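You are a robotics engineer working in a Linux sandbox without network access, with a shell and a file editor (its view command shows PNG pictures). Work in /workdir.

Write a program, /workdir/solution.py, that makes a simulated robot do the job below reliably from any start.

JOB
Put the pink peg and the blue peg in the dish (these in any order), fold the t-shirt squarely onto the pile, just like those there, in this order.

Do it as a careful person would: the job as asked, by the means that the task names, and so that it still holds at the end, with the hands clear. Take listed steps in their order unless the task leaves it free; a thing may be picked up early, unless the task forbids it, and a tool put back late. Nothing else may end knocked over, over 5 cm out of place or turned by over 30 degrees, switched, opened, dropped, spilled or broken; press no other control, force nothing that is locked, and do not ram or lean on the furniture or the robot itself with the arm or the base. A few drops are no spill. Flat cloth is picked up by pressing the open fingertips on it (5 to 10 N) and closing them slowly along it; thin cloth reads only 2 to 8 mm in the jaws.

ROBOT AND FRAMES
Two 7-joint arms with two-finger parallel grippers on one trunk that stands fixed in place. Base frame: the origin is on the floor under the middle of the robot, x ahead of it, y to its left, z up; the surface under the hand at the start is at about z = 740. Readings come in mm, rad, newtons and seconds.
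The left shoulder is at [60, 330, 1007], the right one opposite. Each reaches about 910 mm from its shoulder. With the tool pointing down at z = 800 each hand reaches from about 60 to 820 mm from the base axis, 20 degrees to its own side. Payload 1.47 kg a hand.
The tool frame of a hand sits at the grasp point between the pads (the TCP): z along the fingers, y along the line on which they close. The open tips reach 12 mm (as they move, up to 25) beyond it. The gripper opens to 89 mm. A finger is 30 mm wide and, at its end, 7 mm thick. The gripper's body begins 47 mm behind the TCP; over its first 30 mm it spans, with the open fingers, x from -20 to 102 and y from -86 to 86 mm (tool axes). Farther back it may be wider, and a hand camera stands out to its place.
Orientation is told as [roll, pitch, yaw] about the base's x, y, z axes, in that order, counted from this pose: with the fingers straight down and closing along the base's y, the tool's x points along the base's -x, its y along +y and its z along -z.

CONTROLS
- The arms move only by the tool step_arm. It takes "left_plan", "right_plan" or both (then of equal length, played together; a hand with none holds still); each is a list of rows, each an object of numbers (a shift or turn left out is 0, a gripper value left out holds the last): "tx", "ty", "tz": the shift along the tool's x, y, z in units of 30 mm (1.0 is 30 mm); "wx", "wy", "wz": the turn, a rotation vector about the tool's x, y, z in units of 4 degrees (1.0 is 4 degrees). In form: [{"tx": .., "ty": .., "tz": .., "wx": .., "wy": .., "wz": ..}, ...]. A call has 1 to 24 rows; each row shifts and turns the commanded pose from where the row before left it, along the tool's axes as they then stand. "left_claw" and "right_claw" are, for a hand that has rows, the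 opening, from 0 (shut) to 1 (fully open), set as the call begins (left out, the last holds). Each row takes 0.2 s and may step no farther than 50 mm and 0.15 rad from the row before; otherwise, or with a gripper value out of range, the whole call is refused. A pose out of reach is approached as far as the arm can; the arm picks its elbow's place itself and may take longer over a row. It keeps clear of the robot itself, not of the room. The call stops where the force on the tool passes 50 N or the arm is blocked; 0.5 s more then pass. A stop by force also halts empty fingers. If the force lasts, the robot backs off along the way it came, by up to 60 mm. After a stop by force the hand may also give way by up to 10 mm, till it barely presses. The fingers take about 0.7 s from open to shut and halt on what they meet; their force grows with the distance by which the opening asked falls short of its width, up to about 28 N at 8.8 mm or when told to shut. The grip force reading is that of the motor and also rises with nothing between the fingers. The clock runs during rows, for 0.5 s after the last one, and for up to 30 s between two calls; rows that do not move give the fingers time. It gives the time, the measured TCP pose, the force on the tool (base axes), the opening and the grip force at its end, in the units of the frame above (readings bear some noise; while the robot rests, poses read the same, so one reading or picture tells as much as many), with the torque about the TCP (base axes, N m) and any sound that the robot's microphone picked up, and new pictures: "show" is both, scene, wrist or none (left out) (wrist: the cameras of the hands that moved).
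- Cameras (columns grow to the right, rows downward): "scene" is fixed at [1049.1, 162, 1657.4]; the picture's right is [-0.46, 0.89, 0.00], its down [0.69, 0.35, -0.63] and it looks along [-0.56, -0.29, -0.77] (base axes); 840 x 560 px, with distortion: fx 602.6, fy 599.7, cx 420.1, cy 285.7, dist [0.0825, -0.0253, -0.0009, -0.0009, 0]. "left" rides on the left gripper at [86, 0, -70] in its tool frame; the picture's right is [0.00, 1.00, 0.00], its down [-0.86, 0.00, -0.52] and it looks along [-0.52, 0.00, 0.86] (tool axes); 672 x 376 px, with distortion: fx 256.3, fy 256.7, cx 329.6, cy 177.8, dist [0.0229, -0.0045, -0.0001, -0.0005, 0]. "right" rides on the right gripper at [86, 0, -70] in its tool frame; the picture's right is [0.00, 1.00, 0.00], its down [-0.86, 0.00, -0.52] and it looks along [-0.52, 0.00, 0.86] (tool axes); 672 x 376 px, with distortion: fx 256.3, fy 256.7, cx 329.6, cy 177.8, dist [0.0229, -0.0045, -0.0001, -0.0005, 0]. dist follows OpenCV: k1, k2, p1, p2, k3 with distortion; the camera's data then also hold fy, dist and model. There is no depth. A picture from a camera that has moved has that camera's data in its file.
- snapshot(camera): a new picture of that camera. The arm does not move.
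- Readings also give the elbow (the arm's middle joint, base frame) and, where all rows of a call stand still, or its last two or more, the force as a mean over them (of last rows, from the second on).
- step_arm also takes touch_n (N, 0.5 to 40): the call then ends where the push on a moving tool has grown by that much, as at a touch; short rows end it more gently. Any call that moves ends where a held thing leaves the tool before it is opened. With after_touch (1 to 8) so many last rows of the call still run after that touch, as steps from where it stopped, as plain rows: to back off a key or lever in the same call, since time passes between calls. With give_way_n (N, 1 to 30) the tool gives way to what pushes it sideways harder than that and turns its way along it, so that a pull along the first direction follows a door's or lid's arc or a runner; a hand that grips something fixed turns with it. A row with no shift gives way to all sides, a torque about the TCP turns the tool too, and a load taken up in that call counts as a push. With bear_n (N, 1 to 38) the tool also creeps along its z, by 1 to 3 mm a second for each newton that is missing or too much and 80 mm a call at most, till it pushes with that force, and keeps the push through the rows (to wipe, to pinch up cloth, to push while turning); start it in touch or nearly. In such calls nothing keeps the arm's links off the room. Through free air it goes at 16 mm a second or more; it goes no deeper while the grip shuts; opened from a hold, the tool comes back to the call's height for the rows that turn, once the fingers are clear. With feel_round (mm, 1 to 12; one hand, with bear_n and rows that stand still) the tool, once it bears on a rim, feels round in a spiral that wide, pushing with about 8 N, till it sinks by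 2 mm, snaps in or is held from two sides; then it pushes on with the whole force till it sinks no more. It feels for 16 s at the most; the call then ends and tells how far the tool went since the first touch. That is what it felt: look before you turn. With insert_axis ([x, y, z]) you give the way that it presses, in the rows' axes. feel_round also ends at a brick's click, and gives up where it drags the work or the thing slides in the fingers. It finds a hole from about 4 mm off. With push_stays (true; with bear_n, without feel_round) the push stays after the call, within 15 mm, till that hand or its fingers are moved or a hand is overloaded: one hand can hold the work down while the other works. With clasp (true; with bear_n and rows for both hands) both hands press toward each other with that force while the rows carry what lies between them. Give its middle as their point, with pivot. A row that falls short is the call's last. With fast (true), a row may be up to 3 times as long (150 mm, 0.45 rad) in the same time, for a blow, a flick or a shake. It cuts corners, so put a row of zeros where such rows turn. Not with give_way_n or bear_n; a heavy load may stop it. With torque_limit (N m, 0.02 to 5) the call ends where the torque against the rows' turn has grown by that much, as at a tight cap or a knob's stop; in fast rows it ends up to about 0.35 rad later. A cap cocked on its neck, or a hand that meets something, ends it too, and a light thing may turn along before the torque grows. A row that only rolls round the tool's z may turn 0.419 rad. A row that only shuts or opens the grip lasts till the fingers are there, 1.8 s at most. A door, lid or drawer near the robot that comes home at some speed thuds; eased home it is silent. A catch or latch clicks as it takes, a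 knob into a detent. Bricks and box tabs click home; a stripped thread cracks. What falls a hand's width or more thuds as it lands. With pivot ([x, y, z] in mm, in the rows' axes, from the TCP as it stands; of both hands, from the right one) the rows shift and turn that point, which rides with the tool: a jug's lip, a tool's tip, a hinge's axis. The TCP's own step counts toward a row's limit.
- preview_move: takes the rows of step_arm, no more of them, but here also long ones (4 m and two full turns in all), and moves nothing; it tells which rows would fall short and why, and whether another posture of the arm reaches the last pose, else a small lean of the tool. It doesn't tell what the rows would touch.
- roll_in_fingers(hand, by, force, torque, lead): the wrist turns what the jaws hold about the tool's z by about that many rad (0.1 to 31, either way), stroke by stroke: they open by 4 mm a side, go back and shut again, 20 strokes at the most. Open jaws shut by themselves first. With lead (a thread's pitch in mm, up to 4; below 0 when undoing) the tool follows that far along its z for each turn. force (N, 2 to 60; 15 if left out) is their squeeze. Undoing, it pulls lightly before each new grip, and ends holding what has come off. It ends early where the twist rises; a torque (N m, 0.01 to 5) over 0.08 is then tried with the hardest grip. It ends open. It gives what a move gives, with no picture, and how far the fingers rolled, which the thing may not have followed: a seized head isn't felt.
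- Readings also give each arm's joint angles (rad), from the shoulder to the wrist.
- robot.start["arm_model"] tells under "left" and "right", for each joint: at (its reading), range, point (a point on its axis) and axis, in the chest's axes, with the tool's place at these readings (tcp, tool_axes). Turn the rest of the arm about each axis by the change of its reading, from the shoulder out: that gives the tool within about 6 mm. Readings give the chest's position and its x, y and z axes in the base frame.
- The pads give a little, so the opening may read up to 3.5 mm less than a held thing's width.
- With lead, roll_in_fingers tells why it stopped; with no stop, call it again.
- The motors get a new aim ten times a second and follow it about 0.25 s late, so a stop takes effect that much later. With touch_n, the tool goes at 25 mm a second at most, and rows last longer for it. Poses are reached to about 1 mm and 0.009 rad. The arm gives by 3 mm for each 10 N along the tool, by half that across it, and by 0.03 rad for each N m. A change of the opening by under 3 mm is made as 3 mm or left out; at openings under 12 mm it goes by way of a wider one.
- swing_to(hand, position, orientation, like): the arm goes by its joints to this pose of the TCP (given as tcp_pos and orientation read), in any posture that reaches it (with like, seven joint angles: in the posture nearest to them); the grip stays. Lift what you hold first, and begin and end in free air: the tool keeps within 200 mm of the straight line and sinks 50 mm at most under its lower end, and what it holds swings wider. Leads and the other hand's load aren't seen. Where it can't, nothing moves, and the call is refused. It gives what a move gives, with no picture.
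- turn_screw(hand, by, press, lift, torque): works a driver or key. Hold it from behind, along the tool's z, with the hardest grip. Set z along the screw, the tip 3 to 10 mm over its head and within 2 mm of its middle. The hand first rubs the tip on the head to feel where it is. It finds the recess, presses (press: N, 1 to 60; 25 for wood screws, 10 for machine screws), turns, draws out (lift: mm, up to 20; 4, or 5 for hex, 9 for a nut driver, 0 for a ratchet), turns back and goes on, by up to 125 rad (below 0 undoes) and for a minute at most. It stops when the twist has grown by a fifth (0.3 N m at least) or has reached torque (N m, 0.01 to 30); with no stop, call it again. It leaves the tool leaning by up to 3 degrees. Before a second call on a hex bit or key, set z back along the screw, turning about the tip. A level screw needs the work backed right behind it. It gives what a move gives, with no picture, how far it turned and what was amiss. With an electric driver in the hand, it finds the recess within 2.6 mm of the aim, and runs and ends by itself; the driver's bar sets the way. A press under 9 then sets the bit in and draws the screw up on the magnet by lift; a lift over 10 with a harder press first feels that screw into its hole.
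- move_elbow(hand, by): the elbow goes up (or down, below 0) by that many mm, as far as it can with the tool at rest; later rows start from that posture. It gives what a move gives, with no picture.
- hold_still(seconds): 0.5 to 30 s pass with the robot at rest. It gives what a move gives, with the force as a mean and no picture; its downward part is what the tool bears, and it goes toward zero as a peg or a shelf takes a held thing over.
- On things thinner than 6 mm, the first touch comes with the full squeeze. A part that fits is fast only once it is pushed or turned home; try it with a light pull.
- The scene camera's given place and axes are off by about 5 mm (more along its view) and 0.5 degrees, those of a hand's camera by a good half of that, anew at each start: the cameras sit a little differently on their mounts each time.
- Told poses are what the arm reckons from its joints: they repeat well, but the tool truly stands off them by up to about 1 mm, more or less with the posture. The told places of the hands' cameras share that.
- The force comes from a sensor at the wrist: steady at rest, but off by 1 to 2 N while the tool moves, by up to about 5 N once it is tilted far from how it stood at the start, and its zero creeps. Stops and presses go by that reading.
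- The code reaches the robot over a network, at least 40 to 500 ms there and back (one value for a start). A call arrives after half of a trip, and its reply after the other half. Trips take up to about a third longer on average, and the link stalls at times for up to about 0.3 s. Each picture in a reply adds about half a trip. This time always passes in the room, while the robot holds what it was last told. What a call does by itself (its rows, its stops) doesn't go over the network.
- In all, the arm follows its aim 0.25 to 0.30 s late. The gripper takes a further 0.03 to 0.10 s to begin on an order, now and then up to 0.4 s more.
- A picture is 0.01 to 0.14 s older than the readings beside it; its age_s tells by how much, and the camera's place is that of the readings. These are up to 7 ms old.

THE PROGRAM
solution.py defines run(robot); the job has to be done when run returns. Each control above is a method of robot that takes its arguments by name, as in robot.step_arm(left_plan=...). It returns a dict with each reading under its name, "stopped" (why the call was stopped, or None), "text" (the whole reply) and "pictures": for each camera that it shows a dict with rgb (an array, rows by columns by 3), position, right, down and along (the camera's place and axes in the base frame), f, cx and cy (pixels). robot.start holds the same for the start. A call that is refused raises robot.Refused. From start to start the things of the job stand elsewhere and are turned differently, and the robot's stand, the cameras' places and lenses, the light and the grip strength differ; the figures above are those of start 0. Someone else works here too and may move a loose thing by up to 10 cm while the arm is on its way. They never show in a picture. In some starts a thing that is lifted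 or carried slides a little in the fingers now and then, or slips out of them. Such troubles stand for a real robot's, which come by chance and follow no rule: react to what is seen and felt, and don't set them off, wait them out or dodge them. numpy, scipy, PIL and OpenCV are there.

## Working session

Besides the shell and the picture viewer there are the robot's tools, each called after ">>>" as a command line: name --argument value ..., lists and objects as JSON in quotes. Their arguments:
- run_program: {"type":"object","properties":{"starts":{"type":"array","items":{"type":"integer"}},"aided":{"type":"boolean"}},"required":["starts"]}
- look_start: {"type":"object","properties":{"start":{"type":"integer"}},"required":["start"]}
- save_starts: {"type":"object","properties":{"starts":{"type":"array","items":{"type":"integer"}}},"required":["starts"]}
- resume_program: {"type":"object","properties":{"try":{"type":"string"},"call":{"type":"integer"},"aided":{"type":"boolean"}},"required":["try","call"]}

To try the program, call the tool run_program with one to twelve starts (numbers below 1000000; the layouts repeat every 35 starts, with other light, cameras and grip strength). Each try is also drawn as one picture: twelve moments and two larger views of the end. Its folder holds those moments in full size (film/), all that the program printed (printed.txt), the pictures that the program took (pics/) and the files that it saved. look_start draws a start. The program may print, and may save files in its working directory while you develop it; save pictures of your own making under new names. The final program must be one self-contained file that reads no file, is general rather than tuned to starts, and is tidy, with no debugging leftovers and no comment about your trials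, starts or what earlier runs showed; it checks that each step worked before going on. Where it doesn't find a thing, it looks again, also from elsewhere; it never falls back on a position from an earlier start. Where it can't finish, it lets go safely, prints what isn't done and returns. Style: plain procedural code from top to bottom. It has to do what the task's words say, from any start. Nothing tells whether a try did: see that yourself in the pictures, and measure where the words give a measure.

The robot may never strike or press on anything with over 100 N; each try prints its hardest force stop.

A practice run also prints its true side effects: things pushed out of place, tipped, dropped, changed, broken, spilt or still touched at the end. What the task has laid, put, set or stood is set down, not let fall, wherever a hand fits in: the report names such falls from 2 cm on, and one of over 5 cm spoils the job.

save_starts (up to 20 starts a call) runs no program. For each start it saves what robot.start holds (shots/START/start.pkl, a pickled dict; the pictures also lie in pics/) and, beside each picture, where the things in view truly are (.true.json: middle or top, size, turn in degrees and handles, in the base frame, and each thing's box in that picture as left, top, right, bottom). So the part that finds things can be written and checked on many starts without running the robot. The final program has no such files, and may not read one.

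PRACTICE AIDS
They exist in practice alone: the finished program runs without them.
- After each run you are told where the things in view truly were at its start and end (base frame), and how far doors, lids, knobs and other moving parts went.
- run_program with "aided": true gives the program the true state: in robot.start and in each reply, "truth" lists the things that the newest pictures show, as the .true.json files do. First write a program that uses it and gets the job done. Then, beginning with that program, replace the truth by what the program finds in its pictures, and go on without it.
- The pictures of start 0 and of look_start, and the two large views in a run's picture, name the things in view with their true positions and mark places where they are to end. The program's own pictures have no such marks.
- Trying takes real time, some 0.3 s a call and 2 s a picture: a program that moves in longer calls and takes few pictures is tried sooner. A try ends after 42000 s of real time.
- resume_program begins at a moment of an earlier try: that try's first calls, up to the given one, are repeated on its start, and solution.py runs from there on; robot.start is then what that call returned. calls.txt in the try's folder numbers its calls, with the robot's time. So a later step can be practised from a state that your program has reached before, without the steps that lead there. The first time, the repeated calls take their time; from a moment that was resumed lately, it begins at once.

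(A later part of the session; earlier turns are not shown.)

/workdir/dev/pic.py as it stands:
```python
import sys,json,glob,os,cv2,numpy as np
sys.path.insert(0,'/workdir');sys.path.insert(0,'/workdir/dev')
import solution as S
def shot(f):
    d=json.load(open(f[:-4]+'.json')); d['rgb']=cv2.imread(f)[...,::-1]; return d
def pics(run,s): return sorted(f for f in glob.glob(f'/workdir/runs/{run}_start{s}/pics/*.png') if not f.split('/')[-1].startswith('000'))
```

View /workdir/viz/a.jpg

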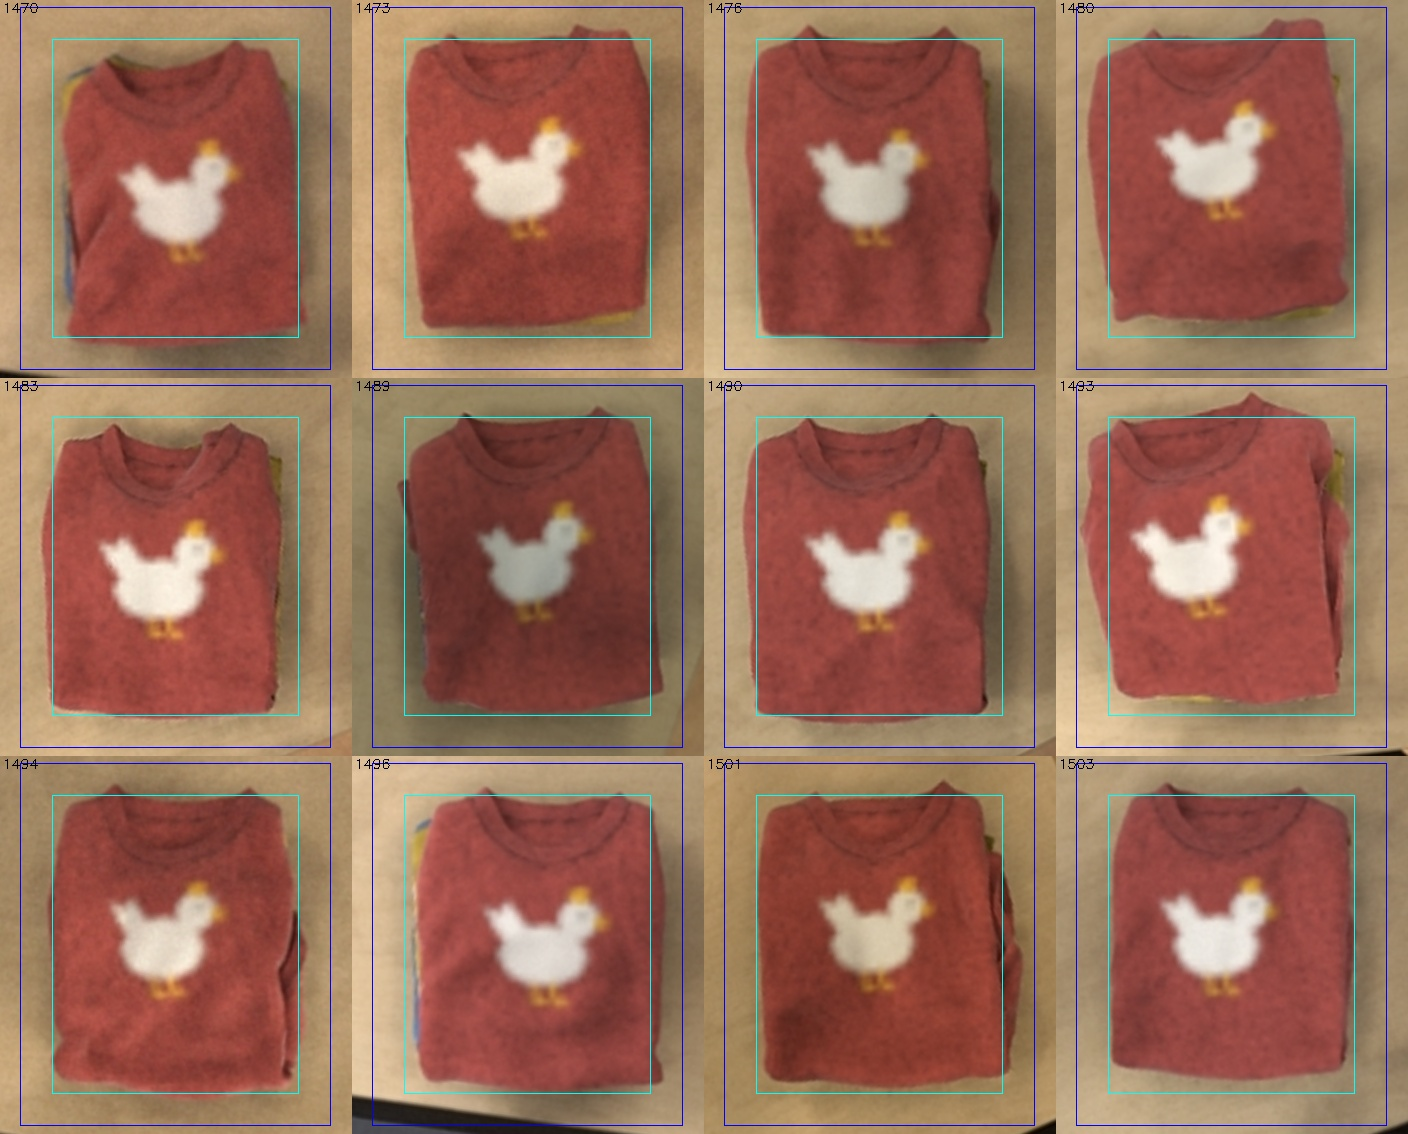

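```bash
cd /workdir && ls runs | tail -14; ls runs/095_start1493 runs/095_start1493/film; cat runs/095_start1501/printed.txt; cat src/e_shirt.py
```

```text
093_start1424
094_start1424
095_start1470
095_start1473
095_start1476
095_start1480
095_start1483
095_start1489
095_start1490
095_start1493
095_start1494
095_start1496
095_start1501
095_start1503
runs/095_start1493:
calls.txt
film
film.png
pics
printed.txt
solution.py

runs/095_start1493/film:
00_0s.png
01_18s.png
02_43s.png
03_62s.png
04_88s.png
05_107s.png
06_139s.png
07_167s.png
08_208s.png
09_243s.png
10_303s.png
11_349s.png
Not done with the t-shirt: laying it squarely on the pile failed.
# ---------------------------------------------------------------- spreading the shirt

def reach_to(hand, xy):
    return length(np.asarray(xy)[:2] - SHOULDER[hand][:2])


def draw_sleeve_over(outline, sleeve, dish):
    """Draws the left sleeve out of the heap, to where the left hand reaches it. Gives the shirt's new place."""
    hand = "left" if reach_to("left", sleeve) < 660 else "right"
    xy, pointing = corner_grip(hand, outline, sleeve, INSET)
    goal = np.array([570, min(max(-30, xy[1] + 230), dish["outline"][:, 1].min() - 110)])
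    if pinch({hand: (xy, pointing)}, 36):
        carry({hand: [[*(xy + [0, 30]), TABLE + 100], [max(xy[0], 620), (xy[1] + goal[1]) / 2, TABLE + 110],
                      [*(goal + [10, -60]), TABLE + 50], [*goal, TABLE + 8]]})
    let_go([hand], (0, 15), opening=40)
    return goal - [-40, 160]


def draw_taut(frame, half):
    """Moves the hands apart till the cloth pulls at them. Gives half their distance then."""
    across = np.append(unit(frame[1] + 90), 0)
    tension = lambda: (force_on("right") - force_on("left")) @ across / 2
    slack = tension()
    while holds_cloth(BOTH) and half < 270 and tension() < slack + 1.0:
        stride = 15 if tension() < slack + 0.35 and half < 210 else 7
        move({hand: pose_of(hand) + [*(side * stride * across), 0, 0, 0] for hand, side in OUTWARD.items()})
        half += stride
    note("HALF", half)  #dev
    return half - 6


def spread_by_sleeves(frame, outline):
    """Hangs the shirt from its sleeves and lays it down toward the robot, so that its hem lies open."""
    grips = {hand: corner_grip(hand, outline, sleeve, inset)
             for hand, sleeve, inset in zip(BOTH, far_corners(outline), (INSET, INSET + 4))}
    if pinch(grips, 36):
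        frame = place_in(frame, 0, -10), frame[1]
        left, right = (tips_of(hand)[:2] for hand in BOTH)
        half, middle = min(length(left - right) / 2, 185), (left + right) / 2
        legs = [side_routes((middle, bearing(left - right) - 90), [(0, half, TABLE + 170)]),
                side_routes(((middle + place_in(frame, 150, 0)) / 2, frame[1]), [(0, half, TABLE + 400)]),
                side_routes(frame, [(150, 185, TABLE + 410)])]
        carry({hand: [leg[hand][0] for leg in legs] for hand in BOTH}, side_headings(frame))
        half = draw_taut(frame, 185)
        laying = [(along, half, TABLE + height) for along, height in ((290, 370), (240, 290), (-25, 80), (-100, 12))]
        carry(side_routes(frame, laying), side_headings(frame))
    let_go(BOTH, opening=40)


def see_hem(frame, outline):
    """A frame at the middle of the hem if that lies open at the far end, else None."""
    for turn in (0, 25, -25):
        left, right = (outermost(outline, frame[1] + turn + 45 * side) for side in (1, -1))
        hem = (left + right) / 2, bearing(left - right) - 90
        points = seen_from(hem, outline)
        edge = spans(points, 0, np.linspace(-130, 130, 14))[:, 1]
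        widths = np.ptp(spans(points, 1, [-30, -60, -90]), axis=1)
        note("HEM", hem[0], hem[1], length(left - right), np.ptp(edge), widths)  #dev
        if (270 < length(left - right) < 350 and np.ptp(edge) < 30 and (np.abs(widths - 315) < 40).all()
                and points[:, 0].min() < -245):
            return hem
    return None


def spread_by_hem(frame, outline, hem):
    """Hangs the shirt from its hem and lays it down away from the robot."""
    half = np.ptp(spans(seen_from(hem, outline), 1, [-20])) / 2 - 20
    edges = spans(seen_from(hem, outline), 0, [half, -half])[:, 1]
    grips, headings = {}, side_headings(frame)
    for (hand, side), edge in zip(OUTWARD.items(), edges):
        nearest = place_in(frame, -240, side * half) - SHOULDER[hand][:2]
        if side * (headings[hand] - bearing(nearest)) > 175:
            headings[hand] -= 180 * side
        grips[hand] = place_in(hem, edge - 10, side * half), headings[hand] + hem[1] - frame[1]
    if pinch(grips, 40):
        body = -np.median(spans(seen_from(hem, outline), 0, np.linspace(-70, 70, 9))[:, 0])
        legs = lambda frame, stations: side_routes(frame, [(along, half + 2, TABLE + up) for along, up in stations])
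        if body > 340:
            carry(legs(hem, [(-110, 150), (-300, 360), (-380, 450)]))
        else:
            carry(legs(hem, [(-110, 150), (40 - body, body - 35), (10 - body, body), (30 - body, 450)]))
        carry(legs(frame, [(-240, 450), (-228, 405), (140, 45), (200, 10)]), headings)
    let_go(BOTH, 20 * unit(frame[1]))


def flat_frame(frame, outline):
    """The shirt's own frame if it lies spread out, its origin midway between collar and hem; else None."""
    frame = see_hem(frame, outline)
    if frame is None:
        return None
    frame = centred(frame, outline, -220, -25)
    collar, hem = ends_of(frame, outline)
    widths = np.ptp(spans(seen_from(frame, outline), 1, np.linspace(hem - 220, hem - 25, 8)), axis=1)
    note("FLAT", frame[0], frame[1], hem - collar, widths)  #dev
    if hem - collar < 395 or np.abs(widths - 320).max() > 25:
        return None
    return place_in(frame, (collar + hem) / 2, 0), frame[1]


def collar_frame(frame, outline):
    """The frame turned onto the collar's middle, or None unless both tips of the collar stand out from the outline."""
    points = seen_from(frame, outline)
    halves = [points[np.abs(points[:, 1] - 50 * side) < 35] for side in (1, -1)]
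    tips = np.array([half[half[:, 0] < half[:, 0].min() + 2].mean(axis=0) for half in halves])
    middle = tips.mean(axis=0)
    note("NECK", *tips, spans(points, 0, middle[1:])[0, 0])  #dev
    if not 70 < np.ptp(tips[:, 1]) < 120 or spans(points, 0, middle[1:])[0, 0] < tips[:, 0].max() + 3:
        return None
    return shifted(frame, [middle[0], -middle[0]], [0.7 * middle[1], 0])


def spread_shirt(pile, dish):
    """Gives the frame and the outline of the shirt once it lies flat, or None."""
    by_sleeves, by_hem = choose_frames(pile, dish)
    frame, hint = by_hem, (700, pile["middle"][1] - 80)
    now["tag"] = "heap"  #dev
    for attempt in range(7):
        outline = find_shirt(hint)
        if outline is None:
            return None
        flat, hem = flat_frame(frame, outline), see_hem(frame, outline)
        if flat is not None and (collar_frame(flat, outline) or attempt >= 4):
            return collar_frame(flat, outline) or flat, outline
        if hem is not None:
            frame, hint = by_hem, by_hem[0]
            spread_by_hem(frame, outline, hem)
            now["tag"] = "flat"  #dev
        elif reach_to("left", far_corners(outline)[0]) > 720 or length(np.subtract(*far_corners(outline))) < 290:
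            hint = draw_sleeve_over(outline, far_corners(outline)[0], dish)
            now["tag"] = "drag"  #dev
        else:
            frame, hint = by_sleeves, by_sleeves[0]
            spread_by_sleeves(frame, outline)
            now["tag"] = "F"  #dev
    return None


# ---------------------------------------------------------------- folding

def crease_seen(hand, frame, side):
    """How far out the hand's camera sees the crease beside the chest, or None."""
    cloth = patches(picture(hand), "red", TABLE + 8, 5000)
    dump("held", frame[0])  #dev
    if not cloth:
        return None
    edge = side_edge(frame, np.vstack([part["outline"] for part in cloth]), side, np.arange(-160, -30, 10))
    edge = edge[(edge > 65) & (edge < 135)]
    note("HELD", side, edge.astype(int))  #dev
    return np.median(edge) if len(edge) > 4 else None


def fold_in(frame, side, grip, goal, opening, rest, crease=None, beyond=0.0):
    """Pinches the shirt's side at `grip` (along, across) and turns it over onto `goal`.

    With `crease`, the hand looks just before it lands and draws on till the crease lies that far out.
    With `beyond`, it passes the goal and lands backward, which spreads out what hangs from the pinch.
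    """
    grip, goal = (place_in(frame, along, side * across) for along, across in (grip, goal))
    inward = -side * unit(frame[1] + 90)
    hand = min(BOTH, key=lambda hand: max(reach_to(hand, grip), reach_to(hand, goal) - 70, 690) - side * OUTWARD[hand])
    done = pinch({hand: (grip, frame[1])}, opening, thick=25)
    if done:
        route = gable(hand, goal, rest)
        route[-3:-1, :2] += beyond * inward
        if crease:
            carry({hand: route[:-1]}, step=35)
            route, seen = route[-1:], crease_seen(hand, frame, side)
            if seen is not None:
                route[0, :2] += np.clip(2 * (seen - 5 - crease), -10, 45) * inward
        carry({hand: route}, step=35)
        done = holds_cloth([hand])
    let_go([hand], 8 * inward, 30)
    return done


def side_grip(frame, outline, side, alongs, inset, things):
    """The outermost place (along, across) inside that side's edge where the fingers are clear of the things."""
    edge = np.convolve(side_edge(frame, outline, side, alongs), np.ones(5) / 5, "valid")
    places = [(along, out - inset - extra) for along, out in zip(alongs[2:], edge) for extra in range(0, 60, 4)]
    room = lambda place: min(gap_to(thing, place_in(frame, place[0], side * place[1])) for thing in things)
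    return np.array(max(places, key=lambda place: place[1] + 3 * min(0, room(place) - 45)))


def fold_side(frame, outline, side, things):
    """Folds a side onto the back, the sleeve and then the hem's corner. Gives the new frame and outline, or None."""
    collar, hem = ends_of(frame, outline)
    by_sleeve, by_hem = np.arange(collar + 80, collar + 165, 4), np.arange(hem - 90, hem - 8, 4)
    stations, misses, hem_done = np.linspace(-30, 180, 15), 0, False
    for _ in range(5):
        inset, opening = (8, 24) if misses == 0 else (12, 34)
        if side_edge(frame, outline, side, by_sleeve).max() > 125:
            grip = side_grip(frame, outline, side, by_sleeve, inset, things)
            goal = grip[0], 2 * (CREASE + 5 - 3 * side) - grip[1] + opening / 2
            done = fold_in(frame, side, grip, goal, opening, 20, CREASE)
            now["tag"] = "side" + "rl"[side > 0] + "2"  #dev
        elif not hem_done or side_edge(frame, outline, side, by_hem).max() > 112:
            grip = side_grip(frame, outline, side, by_hem, inset - 3, things)
            loose = np.clip(1.4 * (HEM_GRIP - grip[1]), 0, 45)
            goal = hem - 18, HEM_GOAL + loose + opening / 2
            done = hem_done = fold_in(frame, side, grip, goal, opening, 11, beyond=0.8 * loose)
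            now["tag"] = "side" + "rl"[side > 0] + "3"  #dev
        else:
            return frame, outline
        misses = 0 if done else misses + 1
        before, outline = outline, find_shirt(frame[0])
        if outline is None:
            break
        moved = side_edge(frame, outline, -side, stations) - side_edge(frame, before, -side, stations)
        frame = shifted(frame, stations, -side * moved)
        note("SIDE", side, now["tag"][-1], done, grip, frame[0], frame[1], *[side_edge(frame, outline, s, np.linspace(-180, 180, 7)).astype(int) for s in (1, -1)], true("red t-shirt").get("top_z"))  #dev
    return None


def turn_hem_over(frame, outline, inset):
    """Turns the hem's half of the strip over toward the collar, its middle onto the chest's middle line."""
    collar, hem = ends_of(frame, outline)
    right, left = np.median(spans(seen_from(frame, outline), 1, [hem - 15, hem - 25, hem - 35]), axis=0)
    half = np.clip((left - right) / 2 - 20, 58, 70)
    places = [(left + right) / 2 + side * half for side in (1, -1)]
    edges = spans(seen_from(frame, outline), 0, places)[:, 1] - inset
    note("STRIP", frame[0], frame[1], collar, hem, left, right, edges)  #dev
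    if pinch({hand: (place_in(frame, edge, across), frame[1] + 90 * OUTWARD[hand])
              for hand, edge, across in zip(BOTH, edges, places)}, thick=25):
        carry({hand: gable(hand, place_in(frame, 2 * (collar + FOLD_AT) - edge, OUTWARD[hand] * half), 15)
               for hand, edge in zip(BOTH, edges)}, step=35)
    let_go(BOTH, -20 * unit(frame[1]), rise=30)


def fold_in_half(frame, outline):
    """Folds the strip into a packet. Gives its frame and outline, or None."""
    for inset in (10, 18, 26):
        collar = ends_of(frame, outline)[0]
        frame = centred(frame, outline, collar + 50, collar + FOLD_AT)
        turn_hem_over(frame, outline, inset)
        now["tag"] = "fold"  #dev
        outline = find_shirt(place_in(frame, -80, 0))
        if outline is None:
            return None
        if np.ptp(ends_of(frame, outline)) < 270:
            return frame, outline
    return None


# ---------------------------------------------------------------- onto the pile

def find_pile(hint):
    pile = search(see_pile, hint)
    return pile and (see_pile(look(pile["middle"], 400)) or pile)


def pile_frame(hint):
    """The pile's frame, or None; `along` runs away from the robot, toward the collars."""
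    pile = find_pile(hint)
    return pile and (pile["middle"], wrap(2 * pile["axis"]) / 2)


def laying_routes(frame, size, half=GRIP_HALF):
    """Routes that lower a hanging packet onto the frame's far end and lay it down toward the robot."""
    return side_routes(frame, [(along - size / 2, half, PILE_TOP + height) for along, height in
                               ((size + 25, 245), (size + 25, 200), (size - 29, 165), (74, 50), (24, 20))])


def left_laying_poses(frame):
    """The left hand's poses along its laying route."""
    return [tips_at("left", point[:2], point[2], frame[1] + 90) for point in laying_routes(frame, 216)["left"]]


def shortfall(frame):
    """How far to the left of the frame the packet would have to lie for the left hand to lay it there."""
    for aside in range(0, 200, 5):
        if all(overreach("left", pose) <= 0 for pose in left_laying_poses((place_in(frame, 0, aside), frame[1]))):
            break
    return aside


def push(hand, route, heading, slant, opening):
    """Comes down at the route's first point and pushes the fingertips along it, slanted that way."""
    way = unit(bearing(np.subtract(route[-1], route[0])))
    fingers = tool_axes(heading, slant * way)[:, 2] * tip_reach(opening)
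    poses = [make_pose(hand, point - fingers, heading, slant * way) for point in route]
    park(OTHER[hand])
    if approach(hand, poses[0]) and move({hand: raised(poses[0], 35)}, opening=opening):
        move({hand: poses}, step=8, touch_n=15)
        move({hand: [pose_of(hand) + [*(-back * way), up, 0, 0, 0] for back, up in ((30, 4), (45, 130))]}, step=30)


def slide_pile(frame, by):
    """Slides the pile that far to the left along the table, with both fingertips against its lowest shirt."""
    side = -np.sign(by)
    touch = side * (PILE_WIDTH / 2 + 10)
    route = [[*place_in(frame, 0, across), TABLE + 10] for across in (touch + 35 * side, touch + by)]
    push("right", route, frame[1] + 90 * side, 20, FULL_OPENING)


def lay_on_pile(frame, outline, goal, opening, least):
    """Lifts the packet by its fold and lays it at the goal toward the robot, its collar up.

    False, with the packet left on the table, unless both jaws hold at least `least` mm of it.
    The more the left hand has to lean to reach the goal, the farther out and the more slanted it grips.
    """
    near, far = ends_of(frame, outline)
    frame = centred(frame, outline, near + 45, far - 35)
    slant = max(length(pose[4:]) for pose in left_laying_poses(goal))
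    aside, toe = np.interp(slant, [35, 65], [0, 6]), np.interp(slant, [30, 50], [TOE, 20])
    frame, goal = ((place_in(each, 0, aside), each[1]) for each in (frame, goal))
    half, points = GRIP_HALF + aside, seen_from(frame, outline)
    edges = spans(points, 0, [half, -half])[:, 1]
    size = edges.mean() - points[:, 0].min()
    note("PACKET", frame[0], frame[1], size, np.ptp(spans(points, 1, np.linspace(near + 40, far - 15, 5)), axis=1), "PILE", *goal, true("folded yellow t-shirt").get("centre"), true("folded yellow t-shirt").get("yaw"), "slant", slant)  #dev
    grips = {hand: (place_in(frame, edge + 10 - opening / 2, side * half), frame[1] + 90 * side)
             for (hand, side), edge in zip(OUTWARD.items(), edges)}
    held = pinch(grips, opening, thick=45, toes={"left": toe, "right": TOE}) and holds_cloth(BOTH, least)
    toes = {"left": toe + TOE_IN, "right": TOE + TOE_IN}
    lifting = [(edges.mean() - back, half, TABLE + up) for back, up in ((12, 15), (30, 70), (60, 160), (100, 302))]
    if held:
        carry(side_routes(frame, lifting[1:2]), toes=toes, step=35)
        held = holds_cloth(BOTH)
        carry(side_routes(frame, lifting[2:] if held else lifting[:1]), toes=toes, step=35)
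    if held:
        laying = laying_routes(goal, size, half)
        carry({hand: route[:1] for hand, route in laying.items()}, side_headings(goal), toes, step=30)
        cv2.imwrite("y_hang.png", call("snapshot", camera="scene")["pictures"]["scene"]["rgb"][..., ::-1])  #dev
        carry({hand: route[1:] for hand, route in laying.items()}, side_headings(goal), toes, step=30)
    let_go(BOTH, -20 * unit(goal[1]) * held, 44)
    return held


def see_packet(frame):
    """The shirt as it lies on the pile, or None."""
    packet = see_shirt(look(frame[0], 400), PILE_TOP + 10)  #dev
    dump("pile", frame[0])  #dev
    if packet: points = seen_from(frame, packet["outline"]); note("END", points.min(axis=0), points.max(axis=0), *spans(points, 1, np.linspace(-80, 60, 8)).T.astype(int), true("red t-shirt").get("top_z"), true("folded yellow t-shirt").get("centre"), true("folded yellow t-shirt").get("yaw"))  #dev
    return packet  #dev
    return see_shirt(look(frame[0], 400), PILE_TOP + 10)


def worst_bulge(frame, outline):
    """What stands out most from the lines between fold and shoulders: how far, and where (along, across) on them.

    The shoulders are no wider than the pile; any more there is a corner of the hem.
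    """
    points, sides, bulges = seen_from(frame, outline), {}, []
    for side in (1, -1):
        alongs = points[side * points[:, 1] > 30, 0]
        stations = np.linspace(alongs.min() + 15, alongs.max() - 26, 40)
        sides[side] = stations, side_edge(frame, outline, side, stations)
    too_wide = max(0.0, sum(edge[-1] for _, edge in sides.values()) - PILE_WIDTH)
    for side, (stations, edge) in sides.items():
        fold = np.median(edge[:5])
        line = np.linspace(fold, max(edge[-1] - too_wide, min(edge[-1], fold)), len(edge))
        peak = stations[edge - line > (edge - line).max() - 4]
        along = max(peak.mean(), peak.max() - 8)
        bulges.append(((edge - line).max(), np.array([along, side * np.interp(along, stations, line)])))
    note("BULGE", *bulges[0], *bulges[1])  #dev
    return max(bulges, key=lambda bulge: bulge[0])


def tuck_in(frame, place, bulge):
    """Scoops up what hangs over the pile's rim beside that place and pushes it in under the chest."""
    side, line, rim = np.sign(place[1]), abs(place[1]), max(PILE_WIDTH / 2, abs(place[1]))
    route = [[*place_in(frame, place[0], side * across), PILE_TOP + up]
             for across, up in ((max(line + bulge, rim) + 35, -12), (rim + 8, -12), (rim + 2, 6), (line - 12, 6))]
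    push(nearer_hand(place_in(frame, place[0], side * (line + 130))), route, frame[1], 25, 0)


def tidy_packet(frame):
    """Tucks in what sticks out at the packet's sides, each place once. True if it then lies squarely on the pile."""
    tucked = []
    while True:
        packet = see_packet(frame)
        if packet is None:
            return False
        points = seen_from(frame, packet["outline"])
        misfit = np.abs(np.array([-points.min(axis=0), points.max(axis=0)]) - [PILE_LENGTH / 2, PILE_WIDTH / 2]).max()
        if misfit > 45:
            return False
        bulge, place = worst_bulge(frame, packet["outline"])
        if bulge < 13 or len(tucked) == 4 or any(length(place - earlier) < 20 for earlier in tucked):
            return bulge < 15 and misfit < 25
        tucked.append(place)
        tuck_in(frame, place, bulge)


def slide_back(frame, home):
    """True once the pile, with the packet on it, stands at `home` again."""
    for slides_left in (3, 2, 1, 0):
        astray = seen_from(frame, home[0])[1]
        if astray > -20 or not slides_left:
            return astray > -40
        slide_pile(frame, astray)
        packet = see_packet((place_in(frame, 0, astray), frame[1]))
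        if packet is None:
            return False
        frame = packet["middle"], frame[1]


def put_on_pile(frame, outline, hint):
    """Gives None when done, else the step that failed. A pile out of the left hand's reach is slid nearer and back."""
    home = goal = pile_frame(hint)
    for _ in range(2):
        if goal and shortfall(goal) > 15:
            room = seen_from(goal, outline)[:, 1].min() - PILE_WIDTH / 2 - 30
            by = np.clip(room, shortfall(goal) + 10, shortfall(goal) + 60)
            slide_pile(goal, by)
            goal = pile_frame(place_in(goal, 0, by))
    if goal is None:
        return "finding the pile"
    for opening, least in PACKET_GRIPS:
        if outline is None or lay_on_pile(frame, outline, goal, opening, least):
            break
        outline = find_shirt(place_in(frame, -80, 0))
    neat, back = tidy_packet(goal), slide_back(goal, home)
    if not neat:
        return "laying it squarely on the pile"
    return None if back else "sliding the pile back to its place"


def fold_shirt_onto_pile():
    """Gives None when done, else the step that failed."""
    dish, pile = search(see_dish, now["dish"]), find_pile((480, -400))
    if pile is None or dish is None:
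        return "finding the pile and the dish"
    shirt = spread_shirt(pile, dish)
    if shirt is None:
        return "spreading it"
    for side in (-1, 1):
        shirt = fold_side(*shirt, side, (pile, dish))
        if shirt is None:
            return "folding its sides in"
    shirt = fold_in_half(*shirt)
    if shirt is None:
        return "folding it in half"
    return put_on_pile(*shirt, pile["middle"])


def put_pegs_in_dish():
    """Gives the colours of the pegs that are not in the dish. The first is checked again once the second is in."""
    asides = {"pink": 13.5, "blue": -13.5}
    done = {colour: put_peg_in_dish(colour, asides[colour]) for colour in ("pink", "blue", "pink")}
    return [colour for colour in done if not done[colour]]


def run(robot):
    now.update(robot=robot, reading=robot.start, dish=np.array([480.0, 400.0]), mat={})
    now.update(n=0, truth={t["name"]: t for t in robot.start.get("truth") or []})  #dev
    if dev_hook(robot): return  #dev
    for colour in put_pegs_in_dish():
        print(f"Not done: the {colour} peg is not in the dish.")
    failed = fold_shirt_onto_pile()
    if failed:
        print(f"Not done with the t-shirt: {failed} failed.")
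    for hand in BOTH:
        park(hand)
```

```bash
cd /workdir && cat dev/stages.py; cat dev/sidev.py; cat src/d_cloth.py
```

```text
# stages.py run n starts : the last n hand pictures that show the whole shirt, as top views
import sys;sys.path.insert(0,'/workdir/dev')
from pic import *
def tints(sh):
    S.call=lambda *a,**k:{"pictures":{"c":sh}}
    return S.picture("c")
run,n=sys.argv[1],int(sys.argv[2]); rows=[]
for s in sys.argv[3:]:
    tiles=[]; P=pics(run,s)
    for f in P[::-1]:
        c=tints(shot(f)); p=S.see_shirt(c,755)
        if p is None or c['position'][2]<1100: continue
        if np.hypot(*(p['middle']-np.array(c['position'][:2])))>220: continue
        m=p['middle']; k=.66
        al,ac=np.meshgrid(np.arange(240,-240,-1/k),np.arange(150,-150,-1/k),indexing='ij')
        Pp=np.dstack([m[0]+al,m[1]+ac,al*0+755])-c['position']
        u,v,dd=(Pp@np.array(c[x]) for x in ('right','down','along')); u/=dd; v/=dd; r2=u*u+v*v; k1,k2=c['dist'][:2]; rad=1+r2*(k1+r2*k2)
        im=cv2.remap(np.ascontiguousarray(c['rgb']),(c['cx']+c['f']*u*rad).astype('f4'),(c['cy']+c['fy']*v*rad).astype('f4'),cv2.INTER_CUBIC)
        cv2.putText(im,f"{s} {f.split('/')[-1][:3]}",(2,12),0,0.45,(0,0,0),1); tiles.append(im[...,::-1])
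        if len(tiles)==n: break
    rows.append(np.hstack(tiles[::-1]))
cv2.imwrite('/workdir/viz/a.jpg',np.vstack(rows))
import sys,glob;sys.path.insert(0,'/workdir/dev')
from mont import *
run=sys.argv[1]; ims=[];lab=[]
for s in sys.argv[2:]:
    im=cv2.imread(sorted(glob.glob(f'/workdir/runs/{run}_start{s}/film/*.png'))[-1]); I=im.astype(int)
    m=((I[...,2]-I[...,1]>55)&(I[...,2]-I[...,0]>55)&(I[...,0]-I[...,1]>-15)).astype('u1')
    m[:im.shape[0]//6]=0
    n,l,st,ce=cv2.connectedComponentsWithStats(cv2.morphologyEx(m,cv2.MORPH_CLOSE,np.ones((5,5)))); k=1+st[1:,4].argmax(); cx,cy=map(int,ce[k])
    r=im.shape[1]//11
    im=cv2.copyMakeBorder(im,r,r,r,r,0)[cy:cy+2*r,cx:cx+2*r]
    ims.append(cv2.resize(im,(400,400),interpolation=cv2.INTER_CUBIC));lab.append(s)
cv2.imwrite('/workdir/viz/a.jpg',mont(ims,4,lab,400))
# ---------------------------------------------------------------- handling cloth

def tips_of(hand):
    pose = pose_of(hand)
    return pose[:3] + tool_axes(pose[3], pose[4:])[:, 2] * tip_reach(opening_of(hand))


def holds_cloth(hands, least=0.8):
    return all(opening_of(hand) > least for hand in hands)


def pinch_pose(hand, xy, heading, opening, toe, crowded):
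    """The pose for a pinch, turned from the heading where that spares the hand much leaning.

    Close beside the other hand, it turns only the way that leaves room between the two.
    """
    turns = [turn for turn in range(-40, 41, 10) if not crowded or turn * OUTWARD[hand] >= 0]
    poses = {turn: tips_at(hand, xy, TABLE, heading + turn, opening, True, toe) for turn in turns}
    strain = lambda pose: max(length(pose[4:]) - 20, 0) + max(overreach(hand, pose), 0)
    return poses[min(poses, key=lambda turn: abs(turn) / 2 + strain(poses[turn]))]


def pinch(grips, opening=44.0, thick=15.0, toes=UPRIGHT):
    """Pinches the cloth; grips gives each hand's place and heading. True if every hand holds some."""
    crowded = len(grips) == 2 and length(grips["left"][0] - grips["right"][0]) < 200
    lowest = {hand: pinch_pose(hand, *grips[hand], opening, toes[hand], crowded) for hand in grips}
    for hand in BOTH:
        if hand not in grips:
            park(hand)
    if not all(approach(hand, lowest[hand]) for hand in sorted(grips, key=lambda hand: -pose_of(hand)[2])):
        return False
    move({hand: [higher(hand, pose, thick + 45), higher(hand, pose, thick)] for hand, pose in lowest.items()},
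         step=35, opening=opening)
    if now["reading"]["stopped"]:
        return False
    for hand, pose in lowest.items():
        feel_down(hand, raised(pose, -6))
    lift(grips, -2)
    set_jaws(grips, 0)
    return holds_cloth(grips)


def carry(routes, headings=None, toes=UPRIGHT, **options):
    """Takes the fingertips through the points (x, y, z) of each hand's route."""
    headings = headings or {hand: pose_of(hand)[3] for hand in routes}
    return move({hand: [tips_at(hand, point[:2], point[2], headings[hand], toe=toes[hand]) for point in route]
                 for hand, route in routes.items()}, **options)


def let_go(hands, onward=(0, 0), opening=34.0, rise=0.0):
    """Opens, strokes the pinched edge flat along `onward` and leaves upward.

    A `rise` before the stroke frees a finger that a corner of the cloth has curled round.
    """
    set_jaws(hands, opening)
    if rise:
        lift(hands, rise)
    stroke = np.array([*onward, 3, 0, 0, 0])
    move({hand: [higher(hand, pose_of(hand) + share * stroke, by) for share, by in ((1, 0), (1.3, 40), (1.3, 115))]
          for hand in hands}, step=40)


def gable(hand, goal, rest):
    """The route that turns a pinched edge over and lays it at the goal, `rest` above the table.

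    Even a short one rises high enough to draw out an edge that has curled in.
    """
    begin = tips_of(hand)[:2]
    peak = max(0.4 * length(goal - begin), 85)
    return np.array([[*(begin + share * (goal - begin)), TABLE + rest + height * peak]
                     for share, height in ((0.1, 0.4), (0.4, 0.95), (0.6, 0.95), (0.88, 0.42), (1, 0))])


# ---------------------------------------------------------------- measuring the shirt

def place_in(frame, along, across):
    """A frame is an origin and an angle; `along` runs from the collar toward the hem, `across` to the left."""
    return frame[0] + along * unit(frame[1]) + across * unit(frame[1] + 90)


def seen_from(frame, points):
    return (np.asarray(points) - frame[0]) @ np.array([unit(frame[1]), unit(frame[1] + 90)]).T


def side_routes(frame, stations):
    """Routes for both hands from stations (along, half their distance, height)."""
    return {hand: [[*place_in(frame, along, side * half), z] for along, half, z in stations]
            for hand, side in OUTWARD.items()}


def side_headings(frame):
    return {hand: frame[1] + 90 * side for hand, side in OUTWARD.items()}


def spans(points, axis, stations):
    """The outline's least and greatest coordinate on `axis` at each station of the other axis."""
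    bands = [points[np.abs(points[:, 1 - axis] - station) < 3, axis] for station in stations]
    return np.array([(band.min(), band.max()) if len(band) else (0, 0) for band in bands])


def side_edge(frame, outline, side, stations):
    """How far out the outline reaches on that side (1 left, -1 right) at each station along the frame."""
    return side * spans(seen_from(frame, outline), 1, stations)[:, max(side, 0)]


def ends_of(frame, outline):
    """Where the outline begins along the frame, and where the middle part of its other end lies."""
    points = seen_from(frame, outline)
    return points[:, 0].min(), np.median(spans(points, 0, np.linspace(-70, 70, 9))[:, 1])


def shifted(frame, stations, offsets):
    """The frame moved onto the line that best fits the sideways offsets at these stations."""
    slope, offset = stats.theilslopes(offsets, stations, method="joint")[:2]
    return place_in(frame, 0, offset), frame[1] + np.degrees(np.arctan(slope))


def centred(frame, outline, first, last):
    """The frame moved onto the outline's middle line between two stations along it."""
    stations = np.linspace(first, last, 15)
    for _ in range(2):
        frame = shifted(frame, stations, spans(seen_from(frame, outline), 1, stations).mean(axis=1))
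    return frame


def outermost(outline, direction):
    return outline[np.argmax(outline @ unit(direction))]


def far_corners(outline):
    """The two points of the outline that lie farthest apart, the left one first."""
    hull = cv2.convexHull(outline.astype(np.float32))[:, 0]
    gaps = np.linalg.norm(hull[:, None] - hull, axis=2)
    ends = hull[list(np.unravel_index(gaps.argmax(), gaps.shape))].astype(float)
    return ends[np.argsort(-ends @ unit(110))]


def corner_grip(hand, outline, corner, inset):
    """The place just inside a corner of the outline, and a heading as nearly along the corner as the arm allows."""
    near = outline[np.linalg.norm(outline - corner, axis=1) < 35]
    pointing = bearing(corner - near.mean(axis=0))
    xy = corner - inset * unit(pointing)
    arm = bearing(xy - SHOULDER[hand][:2])
    turn = wrap(pointing - arm - 40) + 40
    if reach_to(hand, xy) > 725 and abs(turn) < 90:
        freedom = np.interp(reach_to(hand, xy), [725, 770], [60, 25])
        turn = np.clip(turn, -freedom, freedom)
    return xy, arm + turn


def see_shirt(shot, z=TABLE + 5):
    for patch in patches(shot, "red", z, 15000):
        if not patch["cut"]:
            return patch
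    return None


def find_shirt(hint):
    """The shirt's outline, or None."""
    shirt = search(see_shirt, hint)
    dump(now["tag"], hint)  #dev
    return None if shirt is None else shirt["outline"]


def gap_to(box, points):
    """The distance of points from a box-shaped thing (below 0 inside it)."""
    beyond = np.abs(seen_from((box["middle"], box["axis"]), points)) - [box["long"] / 2, box["short"] / 2]
    return np.linalg.norm(np.maximum(beyond, 0), axis=-1) + np.minimum(beyond.max(axis=-1), 0)


def choose_frame(pile, dish, room, grips):
    """Where work has most room between the other things while both hands reach it.

    `room` lists points (along, across, clearance) and `grips` points (along, across, reach) of the left half.
    """
    room = np.array([(along, side * across, need) for side in (1, -1) for along, across, need in room])
    origins = np.array([(x, y) for x in range(400, 600, 10) for y in range(-400, 700, 10)], float)
    beyond_pile = (origins[:, 1] - pile["middle"][1]) * (dish["middle"][1] - pile["middle"][1]) <= 0
    mat = np.mean(list(now["mat"].values()) or [dish["middle"]], axis=0)
    excess = lambda values: (np.maximum(values, 0) ** 2).sum(axis=1)
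    choices = []
    for angle in range(-25, 26, 5):
        axes = np.array([unit(angle), unit(angle + 90)])
        spots = origins[:, None] + room[:, :2] @ axes
        cost = 1e7 * beyond_pile + 0.1 * angle ** 2 + 0.001 * origins[:, 1] ** 2 + 0.01 * (origins[:, 0] - 450) ** 2
        cost += excess(room[:, 2] + 15 - gap_to(pile, spots)) + excess(room[:, 2] - gap_to(dish, spots))
        cost += 0.02 * excess(80 - np.linalg.norm(spots - mat, axis=2)) + excess(NEAR_LIMIT - spots[..., 0])
        for hand, side in OUTWARD.items():
            spots = origins[:, None] + (np.array(grips)[:, :2] * [1, side]) @ axes
            reach = np.linalg.norm(spots - SHOULDER[hand][:2], axis=2)
            cost += 0.3 * (excess(reach - np.array(grips)[:, 2]) + excess(200 - reach))
        choices.append((cost.min(), origins[cost.argmin()], angle))
    note("FRAME", *min(choices, key=lambda choice: choice[0]))  #dev
    return min(choices, key=lambda choice: choice[0])[1:]


def choose_frames(pile, dish):
    """The places for laying the shirt down by its sleeves and by its hem."""
    body = [(along, across, 22) for along in range(-100, 151, 50) for across in (30, 95, 160)]
    hands = [(along, 240, 25) for along in (-135, -95, -55)] + [(150, 160, 45)]
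    ends = [(-215, 60, 20), (-185, 150, 20), (-95, 235, 40), (-35, 195, 25),
            (225, 30, 22), (225, 95, 22), (215, 160, 50)]
    return (choose_frame(pile, dish, body + hands, [(150, 140, 725), (290, 230, 790), (-100, 230, 725)]),
            choose_frame(pile, dish, body + ends, [(205, 150, 735), (220, 60, 760), (-240, 140, 760)]))
```

```bash
cd /workdir && rm -f viz/a.jpg viz/b.jpg; python dev/stages.py 095 8 1493 1501 1494 1470; ls -la viz
```

```text
total 5092
drwxr-xr-x  2 agent agent   4096 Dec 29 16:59 .
drwxr-xr-x 10 agent agent   4096 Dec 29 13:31 ..
-rw-r--r--  1 agent agent 513076 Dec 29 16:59 a.jpg
-rw-r--r--  1 agent agent 117464 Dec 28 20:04 dish31.jpg
-rw-r--r--  1 agent agent 305479 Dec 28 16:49 end27.jpg
-rw-r--r--  1 agent agent 386212 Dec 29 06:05 half.jpg
-rw-r--r--  1 agent agent 372007 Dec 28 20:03 meas31.jpg
-rw-r--r--  1 agent agent 243530 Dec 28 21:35 meas32.jpg
-rw-r--r--  1 agent agent 914908 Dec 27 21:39 s0.jpg
-rw-r--r--  1 agent agent 914147 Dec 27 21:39 s1.jpg
-rw-r--r--  1 agent agent 889960 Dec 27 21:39 s2.jpg
-rw-r--r--  1 agent agent 303679 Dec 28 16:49 side27.jpg
-rw-r--r--  1 agent agent 219939 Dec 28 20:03 side31.jpg
```

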